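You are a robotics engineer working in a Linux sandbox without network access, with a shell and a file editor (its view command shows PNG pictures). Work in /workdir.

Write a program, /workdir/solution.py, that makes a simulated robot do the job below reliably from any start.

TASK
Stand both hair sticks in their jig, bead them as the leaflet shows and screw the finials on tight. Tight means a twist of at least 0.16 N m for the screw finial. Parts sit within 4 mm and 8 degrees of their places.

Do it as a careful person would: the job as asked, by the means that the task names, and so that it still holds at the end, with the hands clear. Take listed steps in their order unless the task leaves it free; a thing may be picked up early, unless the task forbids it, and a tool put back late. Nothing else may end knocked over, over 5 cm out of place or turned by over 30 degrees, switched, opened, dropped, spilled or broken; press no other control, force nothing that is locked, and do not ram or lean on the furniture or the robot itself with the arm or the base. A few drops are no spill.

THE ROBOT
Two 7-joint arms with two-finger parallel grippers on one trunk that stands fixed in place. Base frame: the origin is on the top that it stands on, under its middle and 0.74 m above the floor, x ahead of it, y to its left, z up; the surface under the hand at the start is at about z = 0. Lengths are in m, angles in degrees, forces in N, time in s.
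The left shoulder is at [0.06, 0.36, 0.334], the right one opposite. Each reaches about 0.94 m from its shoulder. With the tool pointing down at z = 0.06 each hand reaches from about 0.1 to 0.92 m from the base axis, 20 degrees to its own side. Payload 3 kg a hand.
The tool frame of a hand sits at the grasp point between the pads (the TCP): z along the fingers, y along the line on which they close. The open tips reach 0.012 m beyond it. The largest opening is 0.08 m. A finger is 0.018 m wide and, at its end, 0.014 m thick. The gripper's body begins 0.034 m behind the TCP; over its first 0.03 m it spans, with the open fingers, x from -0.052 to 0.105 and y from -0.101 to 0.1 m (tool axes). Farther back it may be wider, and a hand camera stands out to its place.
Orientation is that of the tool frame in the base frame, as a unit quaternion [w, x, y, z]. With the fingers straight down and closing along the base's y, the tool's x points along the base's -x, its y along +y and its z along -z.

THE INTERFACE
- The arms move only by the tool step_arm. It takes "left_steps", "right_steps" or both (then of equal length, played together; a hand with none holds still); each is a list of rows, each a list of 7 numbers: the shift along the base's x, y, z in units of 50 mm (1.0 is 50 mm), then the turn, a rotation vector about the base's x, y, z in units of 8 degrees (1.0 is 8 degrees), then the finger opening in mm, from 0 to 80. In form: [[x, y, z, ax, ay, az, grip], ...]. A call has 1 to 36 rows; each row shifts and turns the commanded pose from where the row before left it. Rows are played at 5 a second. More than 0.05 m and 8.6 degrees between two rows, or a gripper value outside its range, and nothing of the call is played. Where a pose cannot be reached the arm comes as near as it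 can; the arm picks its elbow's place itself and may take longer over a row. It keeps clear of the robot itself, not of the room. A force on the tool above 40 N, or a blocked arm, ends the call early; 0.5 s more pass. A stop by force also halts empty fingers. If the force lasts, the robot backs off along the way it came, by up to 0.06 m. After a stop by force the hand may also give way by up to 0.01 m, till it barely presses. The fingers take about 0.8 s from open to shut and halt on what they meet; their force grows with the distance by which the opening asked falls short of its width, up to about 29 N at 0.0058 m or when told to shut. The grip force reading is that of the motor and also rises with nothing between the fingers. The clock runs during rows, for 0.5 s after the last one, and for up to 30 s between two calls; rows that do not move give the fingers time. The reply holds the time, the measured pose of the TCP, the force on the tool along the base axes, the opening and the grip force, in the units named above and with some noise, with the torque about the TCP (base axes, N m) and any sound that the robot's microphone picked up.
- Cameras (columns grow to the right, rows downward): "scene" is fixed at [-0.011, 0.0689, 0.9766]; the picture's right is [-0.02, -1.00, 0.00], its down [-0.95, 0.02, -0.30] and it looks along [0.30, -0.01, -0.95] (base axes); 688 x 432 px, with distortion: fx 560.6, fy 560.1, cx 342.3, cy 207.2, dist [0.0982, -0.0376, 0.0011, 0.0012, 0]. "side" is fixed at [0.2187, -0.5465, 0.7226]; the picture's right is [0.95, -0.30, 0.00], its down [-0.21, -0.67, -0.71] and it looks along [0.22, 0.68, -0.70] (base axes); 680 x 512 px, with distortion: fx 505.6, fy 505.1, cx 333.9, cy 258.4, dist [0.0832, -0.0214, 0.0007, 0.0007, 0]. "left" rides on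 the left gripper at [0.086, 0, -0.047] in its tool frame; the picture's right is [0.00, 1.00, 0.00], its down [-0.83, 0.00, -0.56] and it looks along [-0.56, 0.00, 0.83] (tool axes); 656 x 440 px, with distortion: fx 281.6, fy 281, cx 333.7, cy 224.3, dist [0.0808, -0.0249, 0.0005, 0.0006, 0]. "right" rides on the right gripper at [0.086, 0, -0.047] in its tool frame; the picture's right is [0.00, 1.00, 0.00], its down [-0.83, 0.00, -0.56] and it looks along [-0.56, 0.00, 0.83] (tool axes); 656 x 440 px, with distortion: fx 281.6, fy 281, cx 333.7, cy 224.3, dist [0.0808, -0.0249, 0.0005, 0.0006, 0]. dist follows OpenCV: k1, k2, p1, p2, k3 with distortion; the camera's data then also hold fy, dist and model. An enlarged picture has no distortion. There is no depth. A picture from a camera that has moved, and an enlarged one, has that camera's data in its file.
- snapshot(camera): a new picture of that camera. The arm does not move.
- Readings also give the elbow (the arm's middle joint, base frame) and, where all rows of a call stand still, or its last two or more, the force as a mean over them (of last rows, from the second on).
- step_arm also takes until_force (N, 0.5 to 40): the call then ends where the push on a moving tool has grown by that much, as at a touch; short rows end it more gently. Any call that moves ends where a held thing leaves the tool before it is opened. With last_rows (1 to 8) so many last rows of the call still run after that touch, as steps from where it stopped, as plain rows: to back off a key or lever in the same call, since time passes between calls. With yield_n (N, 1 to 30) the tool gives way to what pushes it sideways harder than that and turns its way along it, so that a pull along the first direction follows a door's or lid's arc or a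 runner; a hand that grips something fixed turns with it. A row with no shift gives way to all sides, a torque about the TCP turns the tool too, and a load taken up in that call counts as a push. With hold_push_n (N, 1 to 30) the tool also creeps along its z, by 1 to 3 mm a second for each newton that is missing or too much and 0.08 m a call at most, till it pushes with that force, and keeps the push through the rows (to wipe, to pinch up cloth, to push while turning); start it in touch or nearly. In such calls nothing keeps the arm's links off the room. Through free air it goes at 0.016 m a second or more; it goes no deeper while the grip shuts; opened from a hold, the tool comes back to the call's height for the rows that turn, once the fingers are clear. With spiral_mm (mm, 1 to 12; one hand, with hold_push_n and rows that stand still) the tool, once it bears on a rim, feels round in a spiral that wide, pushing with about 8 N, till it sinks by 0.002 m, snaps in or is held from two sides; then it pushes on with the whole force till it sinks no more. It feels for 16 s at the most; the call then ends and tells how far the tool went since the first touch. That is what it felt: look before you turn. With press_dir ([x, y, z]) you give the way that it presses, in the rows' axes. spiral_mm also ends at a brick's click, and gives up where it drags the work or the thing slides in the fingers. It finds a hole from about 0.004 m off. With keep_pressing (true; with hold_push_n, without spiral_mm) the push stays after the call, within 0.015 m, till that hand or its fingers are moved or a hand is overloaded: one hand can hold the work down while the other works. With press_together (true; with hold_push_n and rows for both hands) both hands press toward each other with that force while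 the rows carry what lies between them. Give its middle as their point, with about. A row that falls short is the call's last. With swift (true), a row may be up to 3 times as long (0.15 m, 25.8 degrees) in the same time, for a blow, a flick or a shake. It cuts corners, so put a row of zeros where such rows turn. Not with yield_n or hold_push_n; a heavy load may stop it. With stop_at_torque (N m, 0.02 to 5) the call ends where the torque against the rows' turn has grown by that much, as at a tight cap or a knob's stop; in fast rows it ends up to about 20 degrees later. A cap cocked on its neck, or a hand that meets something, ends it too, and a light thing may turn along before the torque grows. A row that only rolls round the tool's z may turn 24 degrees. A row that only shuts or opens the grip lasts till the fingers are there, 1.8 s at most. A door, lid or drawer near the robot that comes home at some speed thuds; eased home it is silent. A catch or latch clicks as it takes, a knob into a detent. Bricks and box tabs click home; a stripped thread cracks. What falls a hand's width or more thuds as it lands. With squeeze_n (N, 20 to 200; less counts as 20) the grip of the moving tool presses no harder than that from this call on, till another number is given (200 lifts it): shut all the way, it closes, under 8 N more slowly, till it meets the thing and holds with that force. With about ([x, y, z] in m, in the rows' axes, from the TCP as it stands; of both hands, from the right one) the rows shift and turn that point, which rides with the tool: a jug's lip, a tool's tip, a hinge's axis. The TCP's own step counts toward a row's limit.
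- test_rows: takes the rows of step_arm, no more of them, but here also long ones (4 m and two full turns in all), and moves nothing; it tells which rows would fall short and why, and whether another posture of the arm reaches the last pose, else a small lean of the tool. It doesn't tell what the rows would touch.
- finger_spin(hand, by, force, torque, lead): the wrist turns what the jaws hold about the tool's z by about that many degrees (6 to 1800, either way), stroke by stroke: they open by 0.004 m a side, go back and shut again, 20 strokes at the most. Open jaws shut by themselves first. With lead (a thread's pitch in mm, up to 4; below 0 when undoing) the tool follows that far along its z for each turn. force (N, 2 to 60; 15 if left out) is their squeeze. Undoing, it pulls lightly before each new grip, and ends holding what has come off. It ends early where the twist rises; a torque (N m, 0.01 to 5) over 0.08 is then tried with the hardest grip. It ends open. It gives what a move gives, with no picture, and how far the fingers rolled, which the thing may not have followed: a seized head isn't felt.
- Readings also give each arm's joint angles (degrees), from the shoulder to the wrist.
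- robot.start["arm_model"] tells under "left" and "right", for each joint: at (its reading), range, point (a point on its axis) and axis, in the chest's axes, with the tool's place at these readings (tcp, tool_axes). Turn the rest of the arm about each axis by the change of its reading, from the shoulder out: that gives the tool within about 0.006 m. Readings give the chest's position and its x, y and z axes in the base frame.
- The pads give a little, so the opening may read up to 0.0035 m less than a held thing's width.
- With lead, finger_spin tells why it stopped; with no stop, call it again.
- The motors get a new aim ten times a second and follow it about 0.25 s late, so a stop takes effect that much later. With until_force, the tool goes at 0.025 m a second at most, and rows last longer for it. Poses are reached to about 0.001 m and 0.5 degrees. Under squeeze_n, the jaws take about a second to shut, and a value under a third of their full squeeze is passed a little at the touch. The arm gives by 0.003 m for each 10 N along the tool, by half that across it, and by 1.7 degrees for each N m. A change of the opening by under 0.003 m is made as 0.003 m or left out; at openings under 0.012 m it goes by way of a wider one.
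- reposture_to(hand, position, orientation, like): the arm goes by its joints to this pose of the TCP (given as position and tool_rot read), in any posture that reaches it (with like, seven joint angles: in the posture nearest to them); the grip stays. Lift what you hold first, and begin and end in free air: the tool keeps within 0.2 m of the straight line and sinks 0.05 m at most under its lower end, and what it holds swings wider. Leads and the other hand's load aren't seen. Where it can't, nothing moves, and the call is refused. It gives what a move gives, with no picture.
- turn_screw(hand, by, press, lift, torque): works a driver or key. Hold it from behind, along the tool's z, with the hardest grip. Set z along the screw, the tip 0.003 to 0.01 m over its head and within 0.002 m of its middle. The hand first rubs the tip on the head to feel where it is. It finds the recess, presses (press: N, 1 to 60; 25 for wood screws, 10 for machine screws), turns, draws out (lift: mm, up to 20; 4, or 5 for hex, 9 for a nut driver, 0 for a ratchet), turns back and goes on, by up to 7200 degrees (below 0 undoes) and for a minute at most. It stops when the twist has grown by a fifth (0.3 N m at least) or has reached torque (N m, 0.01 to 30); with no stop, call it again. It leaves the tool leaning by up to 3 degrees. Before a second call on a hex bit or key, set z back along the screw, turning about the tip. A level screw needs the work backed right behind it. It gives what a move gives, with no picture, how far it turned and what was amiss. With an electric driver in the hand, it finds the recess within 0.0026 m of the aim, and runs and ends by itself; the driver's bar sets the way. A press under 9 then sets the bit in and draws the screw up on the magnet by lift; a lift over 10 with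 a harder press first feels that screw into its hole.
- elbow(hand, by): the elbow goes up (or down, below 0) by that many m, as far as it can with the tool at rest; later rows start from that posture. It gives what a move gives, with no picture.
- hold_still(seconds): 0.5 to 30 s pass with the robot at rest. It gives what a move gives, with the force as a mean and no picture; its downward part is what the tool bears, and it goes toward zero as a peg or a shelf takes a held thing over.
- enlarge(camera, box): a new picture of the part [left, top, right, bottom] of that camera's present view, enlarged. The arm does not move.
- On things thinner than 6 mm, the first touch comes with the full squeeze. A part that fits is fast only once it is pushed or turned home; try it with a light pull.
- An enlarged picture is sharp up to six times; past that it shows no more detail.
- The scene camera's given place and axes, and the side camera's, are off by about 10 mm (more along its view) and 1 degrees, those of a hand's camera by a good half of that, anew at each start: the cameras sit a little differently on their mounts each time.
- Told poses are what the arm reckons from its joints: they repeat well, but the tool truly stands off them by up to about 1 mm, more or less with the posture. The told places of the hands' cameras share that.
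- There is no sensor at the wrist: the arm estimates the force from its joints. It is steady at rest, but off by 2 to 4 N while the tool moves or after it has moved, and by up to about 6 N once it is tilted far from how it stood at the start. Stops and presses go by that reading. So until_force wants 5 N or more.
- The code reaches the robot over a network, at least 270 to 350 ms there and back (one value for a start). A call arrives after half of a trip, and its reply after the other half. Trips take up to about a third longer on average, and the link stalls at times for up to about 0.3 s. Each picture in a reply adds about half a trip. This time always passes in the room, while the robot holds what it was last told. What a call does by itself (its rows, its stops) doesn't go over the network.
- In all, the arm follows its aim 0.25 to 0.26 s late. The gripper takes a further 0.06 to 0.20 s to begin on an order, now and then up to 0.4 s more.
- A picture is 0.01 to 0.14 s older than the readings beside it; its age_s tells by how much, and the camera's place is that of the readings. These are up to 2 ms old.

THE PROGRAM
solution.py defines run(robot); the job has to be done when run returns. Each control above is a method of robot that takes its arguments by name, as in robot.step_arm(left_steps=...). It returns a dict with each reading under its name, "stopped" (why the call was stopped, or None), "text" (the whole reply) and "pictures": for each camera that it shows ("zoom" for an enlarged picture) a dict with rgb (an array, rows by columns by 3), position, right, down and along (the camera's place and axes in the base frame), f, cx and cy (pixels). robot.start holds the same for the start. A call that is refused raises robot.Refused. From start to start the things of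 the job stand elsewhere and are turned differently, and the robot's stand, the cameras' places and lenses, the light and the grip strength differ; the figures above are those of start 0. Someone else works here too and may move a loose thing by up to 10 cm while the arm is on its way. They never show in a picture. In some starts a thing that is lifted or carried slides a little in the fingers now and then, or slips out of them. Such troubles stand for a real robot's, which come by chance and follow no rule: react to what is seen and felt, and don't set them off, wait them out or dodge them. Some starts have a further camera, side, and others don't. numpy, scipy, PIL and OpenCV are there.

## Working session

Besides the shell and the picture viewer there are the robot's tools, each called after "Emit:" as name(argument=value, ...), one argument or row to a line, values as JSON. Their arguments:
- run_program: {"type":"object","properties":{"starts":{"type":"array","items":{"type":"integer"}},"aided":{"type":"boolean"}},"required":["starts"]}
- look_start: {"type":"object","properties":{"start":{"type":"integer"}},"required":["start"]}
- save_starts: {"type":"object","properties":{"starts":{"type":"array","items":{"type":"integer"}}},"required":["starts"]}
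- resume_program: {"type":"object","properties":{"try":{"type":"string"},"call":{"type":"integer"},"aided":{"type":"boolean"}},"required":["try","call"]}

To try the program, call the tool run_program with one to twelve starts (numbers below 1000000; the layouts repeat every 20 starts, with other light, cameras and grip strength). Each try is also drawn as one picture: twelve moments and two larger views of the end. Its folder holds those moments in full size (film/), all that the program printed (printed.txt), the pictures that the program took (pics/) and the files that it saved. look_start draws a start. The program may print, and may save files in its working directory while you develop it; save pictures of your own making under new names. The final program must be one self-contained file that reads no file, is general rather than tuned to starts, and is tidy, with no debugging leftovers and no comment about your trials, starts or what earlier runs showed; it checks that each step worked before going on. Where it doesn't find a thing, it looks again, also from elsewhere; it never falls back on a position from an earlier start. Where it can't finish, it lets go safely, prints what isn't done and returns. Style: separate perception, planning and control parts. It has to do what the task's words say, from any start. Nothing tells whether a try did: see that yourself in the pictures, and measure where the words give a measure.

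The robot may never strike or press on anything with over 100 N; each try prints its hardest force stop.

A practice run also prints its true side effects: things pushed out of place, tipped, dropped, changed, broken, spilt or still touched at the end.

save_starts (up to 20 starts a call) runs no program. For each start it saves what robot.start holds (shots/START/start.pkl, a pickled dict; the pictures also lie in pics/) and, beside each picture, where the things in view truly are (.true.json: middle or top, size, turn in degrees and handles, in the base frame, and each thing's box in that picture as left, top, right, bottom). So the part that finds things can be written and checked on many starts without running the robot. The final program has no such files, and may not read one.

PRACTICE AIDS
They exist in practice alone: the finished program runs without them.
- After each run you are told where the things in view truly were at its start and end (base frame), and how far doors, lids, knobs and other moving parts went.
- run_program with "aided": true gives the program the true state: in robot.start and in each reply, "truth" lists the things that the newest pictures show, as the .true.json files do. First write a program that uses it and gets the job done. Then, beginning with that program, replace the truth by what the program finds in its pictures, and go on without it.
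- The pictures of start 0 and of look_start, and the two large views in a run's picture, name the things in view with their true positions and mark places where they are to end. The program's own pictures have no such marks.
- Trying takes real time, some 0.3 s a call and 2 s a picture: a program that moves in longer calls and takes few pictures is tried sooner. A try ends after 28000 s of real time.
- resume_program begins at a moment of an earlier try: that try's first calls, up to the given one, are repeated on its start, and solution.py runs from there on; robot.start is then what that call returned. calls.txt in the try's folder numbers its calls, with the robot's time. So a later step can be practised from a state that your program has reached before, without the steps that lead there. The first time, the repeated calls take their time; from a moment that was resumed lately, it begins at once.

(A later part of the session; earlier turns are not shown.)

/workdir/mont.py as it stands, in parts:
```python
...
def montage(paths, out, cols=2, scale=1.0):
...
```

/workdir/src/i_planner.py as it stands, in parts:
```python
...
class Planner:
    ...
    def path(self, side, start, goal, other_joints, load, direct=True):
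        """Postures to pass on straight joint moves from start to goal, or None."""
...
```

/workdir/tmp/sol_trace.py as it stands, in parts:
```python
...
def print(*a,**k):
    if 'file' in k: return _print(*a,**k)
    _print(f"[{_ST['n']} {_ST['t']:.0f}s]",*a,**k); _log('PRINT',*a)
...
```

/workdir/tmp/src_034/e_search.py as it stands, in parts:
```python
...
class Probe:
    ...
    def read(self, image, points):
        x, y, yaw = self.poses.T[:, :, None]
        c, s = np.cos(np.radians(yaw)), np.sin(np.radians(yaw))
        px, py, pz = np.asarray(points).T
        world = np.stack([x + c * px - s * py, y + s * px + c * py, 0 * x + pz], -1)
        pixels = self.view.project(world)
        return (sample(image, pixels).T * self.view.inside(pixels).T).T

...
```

```bash
cd /workdir && cat src/gb_find.py | sed -n 95,230p; sed -n 1,147p src/e_search.py
```

```text
    for view in views:
        rim = pose(outline_in(view, PART_SHAPES[part.kind], pose)[0])
        radii = np.linalg.norm(view.project(rim) - view.project(middle), axis=1) / view.scale(middle)
        rim = rim[radii > 0.35 * part.width]
        if len(rim):
            seen += [sample(view.logs, view.project(middle + share * (rim - middle))) for share in (0.6, 0.8)]
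    seen = np.concatenate(seen)
    if not len(seen):
        return np.inf
    seen = seen[seen[:, 1] <= max(GLARE, np.quantile(seen[:, 1], 0.25))]
    return float(part.unlike(np.median(seen[:, ::2] - seen[:, 1:2], 0)))


def find_part(views, part, guess, shifts, tilts=(0, 0), blur=0.3):
    """A part near its guessed pose; `shifts` (mm) and `tilts` (degrees) tell how near, by its axes.

    The support is zero where the colour is another.
    """
    spans = [(axis, half, 1.4 * blur) for axis, half in enumerate(shifts) if half > 1]
    spans += [(3 + axis, half, 4) for axis, half in enumerate(tilts) if half > 4]
    spread = [*np.clip(shifts, 0.1, 2), *np.clip(tilts, FIXED, 5), FIXED]
    fit = find(views, PART_SHAPES[part.kind], guess, spans, blur, spread, part.middle)
    if part is FINIAL:
        fit = find(views, PART_SHAPES[part.kind], fit.pose, [(5, 15, 2)], blur / 2, spread[:5] + [3], part.middle)
    return fit if colour_miss(views, part, fit.pose) < 0.85 else Fit(fit.pose, 0.0)


def identify(views, foot):
    """The part that stands upright about here and its fit, or None."""
    likely = [part for part in PARTS if colour_miss(views, part, foot) < 1.5]
    fits = [(part, find_part(views, part, foot, (3.5, 3.5, 0.3), blur=0.4)) for part in likely]
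    fits = [(part, fit) for part, fit in fits if fit.support > 0.66]
    return max(fits, key=lambda pair: pair[1].support - 0.2 * colour_miss(views, pair[0], pair[1].pose), default=None)


def board_under(board, feet):
    """The board's pose that best brings its pegs under the feet of the parts on them."""
    pegs = board(PEGS)[cdist(feet, board(PEGS)).argmin(1)]
    spokes, shifts = pegs - pegs.mean(0), (feet - pegs) * (1, 1, 0)
    spin = np.degrees(np.cross(spokes, shifts)[:, 2].sum() / ((spokes ** 2).sum() + 0.04 ** 2))
    return board.turned(turn(UP, spin), pegs.mean(0)).shifted(shifts.mean(0))


def find_held_part(view, part, expected):
    """A part between the fingers, in the tool's frame. It is taken as not turned unless it plainly is."""
    view = view.from_tool()
    bore = unit(expected.z * (1, 0, 1))
    guess = Pose(expected(part.middle) * (1, 0, 1), np.array([np.cross(EY, bore), EY, bore]).T) @ Pose(-part.middle)
    steady = find_part([view], part, guess, (2.5, 1.0, 2.5))
    loose = max(find_part([view], part, guess, (3, 1.0, 3), (3, 16), blur=0.4),
                find_part([view], part, guess, (7, 1.0, 7), (3, 32), blur=0.5), key=lambda fit: fit.support)
    turned_far = angle_between(loose.pose.z, steady.pose.z) > 3 and loose.support > steady.support + 0.04
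    return loose if turned_far or loose.support > steady.support + 0.15 else steady


def stray_candidates(view, part, spots):
    """Those of the spots at which a view shows a small thing of a part's colour, the likeliest first."""
    spots = spots[view.inside(view.project(spots), 6)]
    ahead = unit(spots - view.pose.p)
    right = unit(np.cross(ahead, view.pose.y))
    angles = np.radians(range(0, 360, 30))[:, None, None]
    spokes = np.cos(angles) * right + np.sin(angles) * np.cross(ahead, right)
    inner, outer = (sample(view.logs, view.project(spots + radius * MM * spokes)) for radius in (5.5, 12))
    own = np.clip(1.3 - 0.6 * part.unlike(inner[..., ::2] - inner[..., 1:2]), 0, 1)
    step = np.linalg.norm(inner - outer, axis=-1)
    if part.colour == "white":
        step = step * (inner[..., 2] > outer[..., 2])
    scores = (own * step / (step + 0.25)).mean(0)
    found = []
    while len(found) < 30 and len(spots) and scores.max() > 0.33:
        found.append(spots[np.argmax(scores)])
        scores[np.linalg.norm(spots - found[-1], axis=1) < 0.014] = 0
    return [spot for spot in found if not view.hides(spot[None])[0]]


def find_stray_part(views, part, middle):
    """A part that lies anyhow, with its middle near a point."""
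    shape, size = PART_SHAPES[part.kind], MM * views[0].scale(middle)

    def settled(views, guess, shift, tilt, *reaches):
        spread = shift, shift, shift, tilt, tilt, tilt if part is FINIAL else FIXED
        pixels = np.maximum(np.array(reaches) * size, 2)
        return fit_outline([(view, shape) for view in views], guess, spread, part.middle, pixels)

    def judged(guess):
        pose = settled(views, guess, 2, 8, 1, 0.7, 0.5).pose
        support = np.mean([settled([view], pose, 0.2, 1, 0.7, 0.4, 0.2).support for view in views])
        return Fit(pose, float(support) * (min(colour_miss([view], part, pose) for view in views) < 0.9))

    def worth(fit):
        return (fit.support - 0.4) * sum(len(outline_in(view, shape, fit.pose)[0]) for view in views) ** 0.5

    tilts = (90, 132) if part is FINIAL else (79, 101) if part.kind == "round bead" else (90,)
    yaws = range(0, 360 if part is FINIAL else 180, 15)
    lies = [*itertools.product((0, 180), (0, 15)), *itertools.product(tilts, yaws)]
    guesses = [Pose(middle, turn(UP, yaw) @ turn(EY, tilt) @ turn(UP, 15)) @ Pose(-part.middle) for tilt, yaw in lies]
    moves = grid((0, 5, 1), (1, 5, 1), (2, 5, 1))
    guesses = [scan([(view, shape) for view in views], guess, moves, 0.6, part.middle) for guess in guesses]
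    fits = sorted((settled(views, guess, 2, 8, 1.5, 0.8) for guess in guesses[4:]), key=worth)
    return max((judged(pose) for pose in guesses[:4] + [fit.pose for fit in fits[-5:]]), key=worth)


def grounded(pose, shape, height, eye):
    """A shape's pose moved along the line of sight till it rests at a height, if it nearly does."""
    gap = pose(shape.hull)[:, 2].min() - height
    sight = unit(pose.p - eye)
    return pose.shifted(-gap * sight / sight[2]) if abs(gap) < 4 * MM else pose


def find_standing_stick(views, guess):
    return find(views, STOOD_SHAPE, guess, ((0, 4, 1), (1, 4, 1), (2, 8, 1)), 0.7, (2, 2, 2, 1, 1, 5), UP * COLLAR_TOP)


def find_stick_again(view, guess):
    spans = (0, 3, 0.7), (1, 3, 0.7), (2, 3, 1)
    return find([view], STICK_SHAPE, guess, spans, 0.6, (1, 1, 1, 0.3, 0.3, FIXED), STICK_MIDDLE)


def find_part_again(view, part, guess):
    """A part that has at most been shifted a little on what it rests on."""
    fit = find_part([view], part, guess, (4, 4, 0.3) if abs(guess.z[2]) > 0.97 else (3, 3, 3))
    middle = guess(part.middle)
    return Fit(guess.shifted(view.at_height(view.project(fit.pose(part.middle)), middle[2]) - middle), fit.support)


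def find_seated_part(views, part, seat):
    """A part on a standing stick; a finial may still be some turns above its seat."""
    if part is FINIAL:
        return find_part(views, part, seat.shifted(2.5 * MM * UP), (7, 7, 3.5) if len(views) > 1 else (5, 5, 3.5))
    return max((find_part([view], part, seat, (5, 5, 0.5)) for view in views), key=lambda fit: fit.support)


# ======================================================================================
# Perception: searching a picture for the larger things
# ======================================================================================

def area_points(length, width, z, step=14 * MM):
    xs = np.linspace(-length / 2, length / 2, int(length / step) + 1)
    ys = np.linspace(-width / 2, width / 2, int(width / step) + 1)
    return np.array([(x, y, z) for x in xs for y in ys])


def border_points(length, width, z, step=14 * MM):
    points = area_points(length, width, z, step)
    return points[(abs(points[:, 0]) > length / 2 - 1e-6) | (abs(points[:, 1]) > width / 2 - 1e-6)]


class Probe:
    """Reads a view's colour cues at the points of a thing, for many flat poses at once."""

    def __init__(self, view, poses):
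        self.view = view
        self.poses = poses

    def read(self, image, points):
        x, y, yaw = self.poses.T[:, :, None]
        c, s = np.cos(np.radians(yaw)), np.sin(np.radians(yaw))
        px, py, pz = np.asarray(points).T
        world = np.stack([x + c * px - s * py, y + s * px + c * py, 0 * x + pz], -1)
        pixels = self.view.project(world)
        return (sample(image, pixels).T * self.view.inside(pixels).T).T

    def warm(self, points):
        return self.read(self.view.warm, points)

    def darker(self, points, *neighbours):
        """0 to 1 for each point: how much darker it is than all its neighbours."""
        around = np.min([self.read(self.view.light, beside) for beside in neighbours], 0)
        here = self.read(self.view.light, points)
        return np.clip((around - here) / 0.4, 0, 1) * (here > 0)

    def streak(self, points, beside):
        """0 to 1 for each point: how unlike it is to what lies on its two sides, which are alike."""
        here, left, right = (self.read(self.view.logs, points + side * beside) for side in (0, -1, 1))
        unlike = np.minimum(np.linalg.norm(here - left, axis=-1), np.linalg.norm(here - right, axis=-1))
        tints = (left - right)[..., 0] - (left - right)[..., 2]
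        return np.clip(unlike / 0.45, 0, 1) * np.clip(1.5 - abs(tints) / 0.25, 0, 1) * (here[..., 0] > 0)

    def plate(self, length, width, height):
        """-1 to 1: wood inside the outline of a block and none round it."""
        inner = np.concatenate([area_points(length - 8 * MM, width - 8 * MM, height),
                                border_points(length - 8 * MM, width - 8 * MM, height)])
        outer = border_points(length + 12 * MM, width + 12 * MM, 0.0)
        round_it = np.minimum(self.warm(outer), self.warm(outer + UP * height))
        return self.warm(inner).mean(-1) - round_it.mean(-1)


def jig_score(probe):
    slots = np.array([(side * SLOT_PITCH / 2, 0, JIG_HEIGHT) for side in (-1, 1)])
    dark = probe.darker(slots, *(slots + 11 * MM * way for way in (EX, -EX, EY, -EY)))
    return 0.7 * probe.plate(JIG_LENGTH, JIG_WIDTH, JIG_HEIGHT) + 0.3 * dark.mean(-1)


def board_score(probe):
    beads = np.sort(probe.read(probe.view.unlike_wood, PEGS + 7 * MM * UP), -1)[:, -3:]
    return 0.85 * probe.plate(BOARD_WIDTH, BOARD_LENGTH, BOARD_HEIGHT) + 0.15 * beads.mean(-1)


def rest_score(probe):
    blades = np.array([(x, y, 26) for x in range(-66, 30, 12) for y in (-25, 25)]) * MM
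    dark = probe.darker(blades, blades + 12 * MM * EY, blades - 12 * MM * EY)
    return 0.7 * probe.plate(REST_LENGTH, REST_WIDTH, REST_HEIGHT) + 0.3 * dark.mean(-1)


def stick_score(probe):
    """The pose is that of the stick's middle, with x toward the rod."""
    def line(first, last):
        return np.array([(x, 0, 15) for x in range(first, last + 1, 8)]) * MM

    blade, rod, beside = line(-84, 12), line(28, 84), 9 * MM * EY
    gold = probe.streak(rod, beside / 2) * probe.warm(rod)
    beyond = probe.streak(np.r_[line(-110, -102), line(102, 110)], beside)
    return 0.5 * probe.streak(blade, beside).mean(-1) + 0.3 * gold.mean(-1) + 0.2 * (1 - beyond.mean(-1))


def on_leaflet(marks):
    """Points of the leaflet's frame from places on its sheet (mm right of the middle, mm up)."""
    across, up = np.array(marks, float).T * MM
    lean = np.radians(LEAFLET_LEAN)
    return np.stack([across, up * np.sin(lean), 6 * MM + up * np.cos(lean)], -1)


def leaflet_score(probe):
    drawings = on_leaflet([(140, 65), (157, 65), (175, 65), (-133, 128), (-56, 125), (24, 125), (-83, 34)])
    blank = on_leaflet([(157, 35), (157, 95), (80, 15), (80, 120), (-55, 70), (-110, 70), (0, 70)])
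    foot = [(x, 0) for x in range(-190, 191, 38)]
    edge = probe.darker(on_leaflet(np.add(foot, (0, -9))), on_leaflet(np.add(foot, (0, 12))))
    return 0.7 * (probe.warm(drawings).mean(-1) - probe.warm(blank).mean(-1)) + 0.3 * edge.mean(-1)


@dataclass
class Search:
    """How to search for a thing: `anchor` is a point of it that shows in the view's `cue`."""
    score: object
    anchor: np.ndarray
    yaws: range
    least: float
    cue: str = "warm"
    step: float = 10 * MM


SURE = 0.87
SEARCHES = {"jig": Search(jig_score, UP * JIG_HEIGHT, range(0, 180, 12), 0.8),
            "board": Search(board_score, UP * BOARD_HEIGHT, range(0, 180, 12), 0.8),
            "rest": Search(rest_score, UP * REST_HEIGHT, range(0, 180, 12), 0.8),
            "stick": Search(stick_score, np.array([0, 0, 15 * MM]), range(0, 180, 4), 0.74, "thin", 3 * MM),
            "leaflet": Search(leaflet_score, on_leaflet([(157, 65)])[0], range(-126, -53, 2), 0.72)}


def search(view, name, near=None, radius=0.15):
    """Where a view shows the named thing: (score, pose) pairs, the best first."""
    how = SEARCHES[name]
    score = how.score
    spots = area_points(0.9, 2.0, how.anchor[2], how.step) + (0.3, 0.1, 0)
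    pixels = view.project(spots)
    spots = spots[view.inside(pixels) & (sample(getattr(view, how.cue), pixels) > 0.5)]
    poses = np.concatenate([np.c_[(spots - turn(UP, yaw) @ how.anchor)[:, :2], np.full(len(spots), yaw)]
                            for yaw in how.yaws])
    if near is not None:
        poses = poses[np.linalg.norm(poses[:, :2] - near[:2], axis=1) < radius]
    if not len(poses):
        return []
    scores = np.concatenate([score(Probe(view, part)) for part in np.array_split(poses, len(poses) // 4000 + 1)])
    steps = np.array(list(itertools.product(range(-2, 3), repeat=3)), float)
    found = []
    for _ in range(5):
        seed = poses[np.argmax(scores)]
        scores[np.linalg.norm(poses[:, :2] - seed[:2], axis=1) < 0.03] = -1
        best = np.array([seed, seed + (0, 0, 180)])
        for size in (4.0, 2.0, 1.0):
            tried = (best[:, None] + steps * (size * MM, size * MM, size)).reshape(-1, 3)
            values = score(Probe(view, tried))
            best = tried[np.argsort(-values)[:4]]
        pose = Pose.flat(*best[0])
        if values.max() > how.least and all(pose.gap(other)[0] > 0.02 for _, other in found):
            found.append((float(values.max()), pose))
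    return sorted(found, key=lambda pair: -pair[0])
```

```bash
cd /workdir && ls runs/039_start182/pics | sed -n '330,420p' | tr '\n' ' '; awk '$2>690 && $2<900' runs/039_start182/calls.txt | tr '\n' ';' | cut -c1-6000; cat rv.py | head -50; f=$(ls runs/039_start182/pics/*.json | head -1); cat $f
```

```text
1235_zoom.png 1238_zoom.json 1238_zoom.png 1240_zoom.json 1240_zoom.png 1243_zoom.json 1243_zoom.png 1245_zoom.json 1245_zoom.png 1248_zoom.json 1248_zoom.png 1250_zoom.json 1250_zoom.png 1253_right.json 1253_right.png 1254_zoom.json 1254_zoom.png 1255_zoom.json 1255_zoom.png 1256_zoom.json 1256_zoom.png 1257_zoom.json 1257_zoom.png 125_zoom.json 125_zoom.png 1260_zoom.json 1260_zoom.png 1262_zoom.json 1262_zoom.png 1266_zoom.json 1266_zoom.png 1268_zoom.json 1268_zoom.png 126_zoom.json 126_zoom.png 1272_zoom.json 1272_zoom.png 1274_zoom.json 1274_zoom.png 1278_right.json 1278_right.png 1279_zoom.json 1279_zoom.png 1280_zoom.json 1280_zoom.png 1281_zoom.json 1281_zoom.png 1282_zoom.json 1282_zoom.png 1283_zoom.json 1283_zoom.png 1286_right.json 1286_right.png 1287_zoom.json 1287_zoom.png 1288_zoom.json 1288_zoom.png 1289_zoom.json 1289_zoom.png 1290_zoom.json 1290_zoom.png 1291_zoom.json 1291_zoom.png 1300_left.json 1300_left.png 1301_zoom.json 1301_zoom.png 1302_zoom.json 1302_zoom.png 1303_zoom.json 1303_zoom.png 1304_zoom.json 1304_zoom.png 1305_zoom.json 1305_zoom.png 1313_right.json 1313_right.png 1314_zoom.json 1314_zoom.png 1315_zoom.json 1315_zoom.png 1316_zoom.json 1316_zoom.png 1324_zoom.json 1324_zoom.png 1326_zoom.json 1326_zoom.png 1329_left.json 1329_left.png 1330_zoom.json 1330_zoom.png 380 691.8 s reposture_to;381 693.7 s reposture_to;382 695.5 s reposture_to;383 696.6 s step_arm;384 697.0 s enlarge;385 698.8 s step_arm;386 699.2 s enlarge;387 700.1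 s enlarge;388 702.9 s step_arm;389 705.2 s step_arm;390 706.6 s step_arm;391 708.2 s step_arm;392 709.9 s step_arm;393 710.3 s enlarge;394 713.2 s reposture_to;395 715.6 s reposture_to;396 717.3 s reposture_to;397 719.0 s reposture_to;398 720.8 s reposture_to;399 723.2 s reposture_to;400 725.0 s reposture_to;401 727.4 s reposture_to;402 729.3 s step_arm;403 729.6 s enlarge;404 733.1 s step_arm;405 734.8 s step_arm;406 737.0 s step_arm;407 739.0 s reposture_to;408 740.5 s reposture_to;409 742.9 s reposture_to;410 744.6 s reposture_to;411 748.6 s reposture_to;412 751.6 s reposture_to;413 752.7 s step_arm;414 753.0 s enlarge;415 755.0 s step_arm;416 755.4 s enlarge;417 759.1 s reposture_to;418 760.2 s step_arm;419 760.6 s snapshot;420 761.5 s enlarge;421 763.5 s step_arm;422 763.8 s enlarge;423 769.1 s reposture_to;424 770.1 s step_arm;425 770.6 s snapshot;426 771.2 s enlarge;427 772.4 s enlarge;428 776.0 s reposture_to;429 777.1 s step_arm;430 777.4 s enlarge;431 779.7 s step_arm;432 780.1 s enlarge;433 784.9 s reposture_to;434 788.0 s reposture_to;435 789.2 s step_arm;436 789.6 s enlarge;437 791.8 s step_arm;438 792.2 s enlarge;439 796.1 s reposture_to;440 798.2 s reposture_to;441 799.2 s step_arm;442 799.7 s enlarge;443 801.9 s step_arm;444 802.2 s enlarge;445 806.8 s reposture_to;446 808.8 s reposture_to;447 809.9 s step_arm;448 810.2 s snapshot;449 810.9 s enlarge;450 812.2 s enlarge;451 813.5 s enlarge;452 814.8 s enlarge;453 816.2 s enlarge;454 819.4 s reposture_to;455 820.8 s reposture_to;456 821.9 s step_arm;457 822.3 s enlarge;458 824.5 s step_arm;459 824.9 s enlarge;460 828.6 s reposture_to;461 829.7 s step_arm;462 830.0 s enlarge;463 832.2 s step_arm;464 832.7 s enlarge;465 836.9 s reposture_to;466 838.0 s step_arm;467 838.3 s enlarge;468 840.5 s step_arm;469 840.9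 s enlarge;470 845.5 s reposture_to;471 847.8 s reposture_to;472 848.8 s step_arm;473 849.2 s snapshot;474 849.8 s enlarge;475 850.9 s enlarge;476 852.3 s enlarge;477 853.3 s enlarge;478 854.5 s enlarge;479 857.1 s reposture_to;480 858.1 s step_arm;481 858.5 s snapshot;482 859.1 s enlarge;483 860.2 s enlarge;484 861.3 s enlarge;485 862.2 s enlarge;486 863.4 s enlarge;487 867.3 s reposture_to;488 870.4 s reposture_to;489 871.4 s step_arm;490 871.7 s snapshot;491 872.3 s enlarge;492 873.2 s enlarge;493 874.2 s enlarge;494 875.3 s enlarge;495 876.4 s enlarge;496 879.0 s reposture_to;497 880.1 s step_arm;498 880.5 s snapshot;499 881.1 s enlarge;500 882.3 s enlarge;501 883.5 s enlarge;502 884.8 s enlarge;503 886.1 s enlarge;504 891.1 s reposture_to;505 894.4 s reposture_to;506 895.5 s step_arm;507 895.8 s snapshot;508 896.4 s enlarge;509 897.6 s enlarge;
exec(open('/workdir/dev.py').read())
class Run:
    def __init__(s,name):
        s.dir=sorted(glob.glob(f'/workdir/runs/{name}*'))[0]
        calls=[l.split() for l in open(s.dir+'/calls.txt')]
        ns=[int(c[0]) for c in calls if c[3] in('snapshot','enlarge')]
        fs=sorted(f for f in glob.glob(s.dir+'/pics/*.png') if not os.path.basename(f).startswith('000'))
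        fs.sort(key=lambda f:int(os.path.basename(f).split('_')[0]))
        s.files=dict(zip(ns,fs)); s.data=pickle.load(open(s.dir+'/data.pkl','rb'))
        s.views={d[1]:d for d in s.data if d[0]=='view'}
    def img(s,n): return cv2.imread(s.files[n])
    def view(s,n):
        j=json.load(open(s.files[n][:-4]+'.json')); j['rgb']=cv2.cvtColor(s.img(n),cv2.COLOR_BGR2RGB)
        v=View(j)
        if n in s.views:
            d=s.views[n]; v.pose=Pose(*d[3]); v.tool=Pose(*d[4]); v.boxes=d[5]
        v.n=n; return v
    def fits(s,name=None): return [d for d in s.data if d[0]=='fit' and name in(None,d[2])]
    def truth(s,n): return [d for d in s.data if d[0]=='truth' and d[1]<=n][-1][2]
    def show(s,*ns,cols=2,scale=1.0): montage([s.img(n) for n in ns],'/workdir/tmp/m.png',cols,scale)
def draw(v,shape,pose,img=None,col=(0,255,0)):
    img=bgr(v.rgb).copy() if img is None else img
    pts,_=outline_in(v,shape,pose)
    for p in v.project(pose(pts)) if len(pts) else []: cv2.circle(img,(int(round(p[0])),int(round(p[1]))),0,col,-1)
    return img
import re
def steps_of(r):
    out=[]
    for l in open(r.dir+'/trace.txt'):
        m=re.match(r'\[ *(\d+) .*===== (.*)',l)
        if m: out.append((int(m[1]),m[2]))
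    return out
def step_at(r,n): return [t for k,t in steps_of(r) if k<n][-1]
def beads_at(r,n):
    done=[t for k,t in steps_of(r) if k<n][:-1]
    return {name:[p for nm,p in BEADING if nm==name and f"thread a {p} on the {name} stick" in done][:sum(t.startswith('thread') and t.endswith(name+' stick') for t in done)] for name in SLOTS}
def all_runs(pat='02[67]'): return [Run(os.path.basename(d)) for d in sorted(glob.glob(f'/workdir/runs/{pat}_*')) if os.path.exists(d+'/data.pkl')]
{"position": [0.4955, 0.1931, 0.3401], "right": [0.0004, 1.0, 0.0015], "down": [0.8274, -0.0012, 0.5617], "along": [0.5617, 0.001, -0.8274], "f": 281.6, "cx": 333.7, "cy": 224.3, "fy": 281.0, "dist": [0.0808, -0.0249, 0.0005, 0.0006, 0], "model": "radial", "age_s": 0.05}
```

```bash
cd /workdir && cat dev.py; cat src/ga_eye.py; sed -n 1,94p src/gb_find.py; cat src/c_kit.py; python3 - <<'E'
exec(open('/workdir/dev.py').read())
d='/workdir/runs/039_start182'
calls=[l.split() for l in open(d+'/calls.txt')]
ns=[int(c[0]) for c in calls if c[3] in('snapshot','enlarge')]
fs=sorted(f for f in glob.glob(d+'/pics/*.png') if not os.path.basename(f).startswith('000'))
fs.sort(key=lambda f:int(os.path.basename(f).split('_')[0]))
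print(len(ns),len(fs))
files=dict(zip(ns,fs))
sel=[403,414,416,419,420,422,425,426,427,430,432,436,438,442,444,448,449,450,451,452,453,457,459,462]
ims=[]
for n in sel:
    im=cv2.imread(files[n]); im=cv2.resize(im,(328,220)); cv2.putText(im,str(n),(4,18),0,0.6,(0,255,255),2); ims.append(im)
montage(ims,'/workdir/tmp/m.png',4,1.0)
E
```

```text
import glob, os, pickle, cv2, numpy as np
_ns=globals()
for f in sorted(glob.glob('/workdir/src/*.py')):
    exec(compile(open(f).read(),f,'exec'),_ns)
from mont import montage
def bgr(rgb): return cv2.cvtColor(np.ascontiguousarray(rgb),cv2.COLOR_RGB2BGR)
def load_start(s): return pickle.load(open(f'/workdir/shots/{s}/start.pkl','rb'))
np.set_printoptions(precision=4,suppress=True,linewidth=160)
import json
def truth(s):
    T={}
    for f in glob.glob(f'/workdir/shots/{s}/pics/*.true.json'):
        for t in json.load(open(f))['things']: T[(t['name'],tuple(t['centre']))]=t
    return list(T.values())
def true_layout(s):
    T=truth(s); out={}
    st=[t for t in T if t['name']=='hair stick']
    yaw=st[0]['yaw']-90; c=np.mean([t['centre'] for t in st],0)
    out['rest']=Pose.flat(c[0],c[1],yaw)@Pose((-0.0165,0,0))
    f=[t for t in T if t['name']=='screw finial']; b=[t for t in T if t['name']=='barrel bead']
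    yaw=b[0]['yaw']; P=[t['centre'] for t in T if t['name']=='round bead']
    c=np.mean(P,0)+turn(UP,yaw)@np.array([0.0125,0,0]); out['board']=Pose.flat(c[0],c[1],yaw)
    l=[t for t in T if t['name']=='leaflet'][0]; out['leaflet']=Pose.flat(l['centre'][0],l['centre'][1],l['yaw'])@Pose((0,-.0965,0))
    return out


# ======================================================================================
# Perception: a hand's camera
# ======================================================================================

TOLD_MOUNT = Pose((0.0858, 0, -0.0474), turn(EY, -34.22) @ turn(UP, 90))


class Eye:
    """Takes a hand camera's pictures and places them by where the camera truly sits on the hand."""

    def __init__(self, robot, hand):
        self.robot, self.hand = robot, hand
        self.lens = View(robot.start["pictures"][hand.side])
        self.offset = self.lens.pose.p - (hand.pose @ TOLD_MOUNT).p
        self.mount = TOLD_MOUNT
        self.calibrated = False

    def placed(self, picture):
        view = View(picture)
        view.tool = view.pose.shifted(-self.offset) @ TOLD_MOUNT.inverse()
        view.pose = view.tool @ self.mount
        view.boxes = hand_boxes(self.hand.opening)
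        return view

    def look(self):
        return self.placed(self.robot.snapshot(camera=self.hand.side)["pictures"][self.hand.side])

    def zoom(self, points, margin=0.0):
        """An enlarged picture that holds the given points and a margin round them."""
        self.lens.pose = self.hand.pose @ self.mount
        corners = np.array(list(itertools.product((-margin, margin), repeat=3)))
        pixels = self.lens.project((np.atleast_2d(points)[:, None] + corners).reshape(-1, 3))
        size = np.array([self.lens.width, self.lens.height], float)
        pixels = np.clip(pixels, 0, size)
        half = size * np.clip((np.ptp(pixels, axis=0) / size).max(), 1 / 6, 1) / 2
        middle = np.clip((pixels.min(0) + pixels.max(0)) / 2, half, size - half)
        box = [int(round(v)) for v in (*(middle - half), *(middle + half))]
        return self.placed(self.robot.enlarge(camera=self.hand.side, box=box)["pictures"]["zoom"])

    def sight_pads(self, view, fingers):
        view = view.from_tool()
        view.boxes = view.boxes[:0]
        return view, pads(min(self.hand.opening, 80.0), fingers)

    def find_pads(self):
        """Roughly places the camera on the hand, by both pads in one picture."""
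        self.mount = TOLD_MOUNT
        sightings = [self.sight_pads(self.zoom(self.hand.pose(pads(self.hand.opening).points), 14 * MM), (-1, 1))]
        rough = scan(sightings, Pose(), grid((0, 16, 1.3), (1, 16, 1.3), (2, 16, 1.3)), blur=0.7)
        fit = fit_outline(sightings, rough, (3, 3, 3, 0.3, 0.3, 0.3), reaches=(5, 3, 2))
        self.mount = fit.pose.inverse() @ self.mount

    def study_pads(self):
        """A close picture of each pad."""
        return [self.sight_pads(self.zoom(self.hand.pose(pads(self.hand.opening, [finger]).points), 4 * MM), [finger])
                for finger in (-1, 1)]

    def settle_mount(self, sightings):
        """Finely places the camera on the hand, by close pictures of the pads at several openings."""
        fit = fit_outline(sightings, Pose(), (3, 3, 3, 1.5, 1.5, 1.5), reaches=(14, 9, 5, 3, 2))
        self.mount = fit.pose.inverse() @ self.mount
        self.calibrated = fit.support > 0.8


# ======================================================================================
# Perception: finding the kit's things in close pictures
# ======================================================================================

FIXED = 0.01
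GLARE = np.log(250)

# How a stick may lie: the height of its middle and the play in that (mm), its slope, and what speaks against it.
STICK_LIES = (24.7, 0, 0, 0.0), (5.5, 0, 1.5, 0.0), (20, 20, 12, 0.06)


def find(views, shape, guess, spans, blur, spread, pivot=ORIGIN, **options):
    """Scans the surroundings of a guess for a shape, then fits it."""
    sightings = [(view, shape) for view in views]
    return fit_outline(sightings, scan(sightings, guess, grid(*spans), blur, pivot), spread, pivot, **options)


def find_jig(views, guess):
    rough = scan([(views[0], JIG_SHAPE)], guess, grid((0, 27, 1.5), (1, 27, 1.5), (5, 4, 1)), 0.8)
    return fit_outline([(view, JIG_SHAPE) for view in views], rough, (5, 5, 3, FIXED, FIXED, 3))


def stick_ends(stick):
    return stick(np.array([ORIGIN, UP * STICK_LENGTH]))


def laid_stick(flat, height=15 * MM):
    """The stick's pose from the flat pose that the search gives for it."""
    return flat @ Pose((-STICK_LENGTH / 2, 0, height), np.array([EY, UP, EX]).T)


def stick_candidates(view, near):
    """Flat poses at which a view seems to show a lying stick, one for each line."""
    flats = []
    for _, flat in search(view, "stick", near, 0.22):
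        if not any(np.all(abs(other.inverse()(flat.p)[:2]) < (0.1, 0.008)) for other in flats):
            flats.append(flat)
    return flats


def find_lying_stick(views, flat):
    """A stick on the rails, on the table or, if it plainly is, anyhow propped; on its blade's face or on its edge."""
    best, most = None, -1.0
    for end, (height, play, slope, doubt) in itertools.product((0, 180), STICK_LIES):
        moves = grid((0, 10, 2), (1, play, 4), (2, 12, 3), (3, slope, 4), (4, 2, 1))
        guess = laid_stick(flat @ Pose.flat(0, 0, end), height * MM)
        rough = scan([(view, STICK_SHAPE) for view in views], guess, moves, 1.3, STICK_MIDDLE)
        for roll, shape in ((0, STICK_SHAPE), (90, EDGEWISE_SHAPE)):
            spread = 4, play / 4 + 1, 4, slope / 2 + 0.1, 4, FIXED
            fit = fit_outline([(view, shape) for view in views], rough, spread, STICK_MIDDLE, reaches=(8, 6, 4, 3, 2))
            if fit.support - doubt - roll / 2000 > most:
                best, most = Fit(fit.pose @ Pose.flat(0, 0, roll), fit.support), fit.support - doubt - roll / 2000
    return best


def find_hanging_stick(wide, close, guess, pivot):
    """A stick in the other hand's fingers, which hold it at the pivot. It counts as rolled only if it plainly is."""
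    spans = (3, 14, 0.7), (4, 14, 0.7), (2, 10, 2.5)
    rough = find(wide, BLADE_SHAPE, guess, spans, 1.5, (4, 4, 4, 2, 2, FIXED), pivot).pose
    fit = partial(fit_outline, [(view, BLADE_SHAPE) for view in wide + close], reaches=(6, 4, 3, 2))
    steady = fit(rough, (2, 2, 2, 1, 1, FIXED))
    rolls = (-28, -14, 14, 28, 90)
    rolled = max((fit(steady.pose @ Pose.flat(0, 0, roll), (2, 2, 2, 1, 1, FIXED)) for roll in rolls),
                 key=lambda fit: fit.support)
    return rolled if rolled.support > steady.support + 0.12 else steady


def find_slot(wide, close, jig, slot):
    """The mouth of one slot, by the whole jig and then by its own rim."""
    whole = find(wide, JIG_SHAPE, jig, ((0, 3, 1), (1, 3, 1), (2, 2, 1)), 0.6, (2, 2, 2, FIXED, FIXED, 0.5))
    sightings = [(view, SLOT_SHAPE) for view in close]
    rim = fit_outline(sightings, whole.pose @ slot, (0.3, 0.3, 0.1, FIXED, FIXED, FIXED), reaches=(4, 3, 2))
    return Fit(rim.pose, whole.support)


def find_rod_tip(views, guess, bare, bead=None):
    """The tip of a standing stick, of whose rod the given length is bare. Its top bead tells where to look, too."""
    shape = rod_shape(min(bare - 1.5 * MM, 25 * MM))
    spans = (0, 5, 0.4), (1, 5, 0.4), (2, 1.5, 0.5)
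    fits = [find(views, shape, guess, spans, 0.25, (2, 2, 1, 1, 1, FIXED), reaches=(6, 4, 3, 2))]
    if bead:
        rise = UP * (bare + bead.height)
        guess = find_part(views, bead, guess.shifted(-rise), (5, 5, 1.5)).pose.shifted(rise)
        spans = (0, 0.8, 0.4), (1, 0.8, 0.4)
        fits.append(find(views, shape, guess, spans, 0.25, (0.4, 0.4, 0.2, 1, 1, FIXED), reaches=(4, 3, 2)))
    fit = max(fits, key=lambda fit: fit.support)
    return Fit(Pose(fit.pose.p), fit.support)


def colour_miss(views, part, pose):
    """How far the colour within a part's outline is from that part's own. Glare is left out."""
    middle, seen = pose(part.middle), [np.zeros((0, 3))]


# ======================================================================================
# The kit: sizes of its parts and the order that the leaflet gives
# ======================================================================================

# Jig frame: origin in the middle of its top, x along the block toward the robot's left.
JIG_LENGTH, JIG_WIDTH, JIG_HEIGHT = 150 * MM, 56 * MM, 66 * MM
TAB_SPAN, TAB_WIDTH, TAB_HEIGHT = 196 * MM, 26 * MM, 5 * MM
SLOT_PITCH, SLOT_DEPTH = 80 * MM, 55 * MM
SLOTS = {"right": Pose(-EX * SLOT_PITCH / 2), "left": Pose(EX * SLOT_PITCH / 2)}

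# Bead board frame: y along its longer side.
BOARD_WIDTH, BOARD_LENGTH, BOARD_HEIGHT = 150 * MM, 190 * MM, 12 * MM
PEG_HEIGHT, PIN_HEIGHT = 20 * MM, 25 * MM
PEGS = np.array([(x, y, 0) for x in (-50, 0, 50) for y in (-72, -24, 24, 72)]) * MM + UP * PEG_HEIGHT

# Stick rest frame: x along the sticks, toward their rods.
REST_LENGTH, REST_WIDTH, REST_HEIGHT = 150 * MM, 100 * MM, 8 * MM
RAILS, RAIL_WIDTH, RAIL_HEIGHT = (-56 * MM, 24 * MM), 10 * MM, 22 * MM

FLAT_TOPS = {"jig": (JIG_LENGTH, JIG_WIDTH, JIG_HEIGHT), "board": (BOARD_WIDTH, BOARD_LENGTH, BOARD_HEIGHT),
             "rest": (REST_LENGTH, REST_WIDTH, REST_HEIGHT)}

# Stick frame: z from the blade's tip to the rod's end, x across the blade's width.
STICK_LENGTH, COLLAR_TOP = 184 * MM, 115 * MM
STICK_MIDDLE = UP * STICK_LENGTH / 2
TIGHT = 0.16

# Leaflet frame: origin in the middle of its front foot line, x to the reader's right.
LEAFLET_WIDTH, LEAFLET_DEPTH, LEAFLET_HEIGHT, LEAFLET_LEAN = 0.42, 0.195, 0.265, 30.0

# Height and width of each kind of part; its frame has z along the bore, from its foot.
PART_SIZES = {"round bead": (15 * MM, 18 * MM), "barrel bead": (16 * MM, 15 * MM),
              "spacer bead": (8 * MM, 16 * MM), "finial": (20 * MM, 19 * MM)}

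# Log red over green and log blue over green.
COLOURS = {"red": (1.1, 0.0), "teal": (-0.9, 0.0), "purple": (0.33, 0.64), "white": (0.04, -0.06),
           "yellow": (0.22, -1.25), "gold": (0.28, -0.85), "wood": (0.24, -0.38)}


@dataclass(frozen=True)
class Part:
    colour: str
    kind: str

    def __str__(self):
        return f"{self.colour} {self.kind}"

    @property
    def height(self):
        return PART_SIZES[self.kind][0]

    @property
    def width(self):
        return PART_SIZES[self.kind][1]

    @property
    def middle(self):
        return UP * (8 * MM if self.kind == "finial" else self.height / 2)

    def unlike(self, chroma):
        """How far colours are from the part's own; under 1 is near. A strong colour may show stronger."""
        own = np.array(COLOURS[self.colour])
        if self.colour not in ("white", "gold"):
            own = own * np.clip(chroma @ own / (own @ own), 1, 1.7)[..., None]
        return np.linalg.norm((chroma - own) / (0.25 + 0.25 * abs(own)), axis=-1)


FINIAL = Part("gold", "finial")

# The leaflet's steps 3 to 7: which stick gets which bead, from the collar up.
BEADING = [("right", Part("red", "round bead")), ("left", Part("gold", "spacer bead")),
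           ("right", Part("yellow", "barrel bead")), ("left", Part("teal", "round bead")),
           ("right", Part("white", "barrel bead")), ("left", Part("white", "barrel bead")),
           ("right", Part("purple", "round bead")), ("left", Part("red", "round bead")),
           ("left", Part("gold", "spacer bead"))]
PARTS = list(dict.fromkeys([part for _, part in BEADING] + [FINIAL]))
933 933
```

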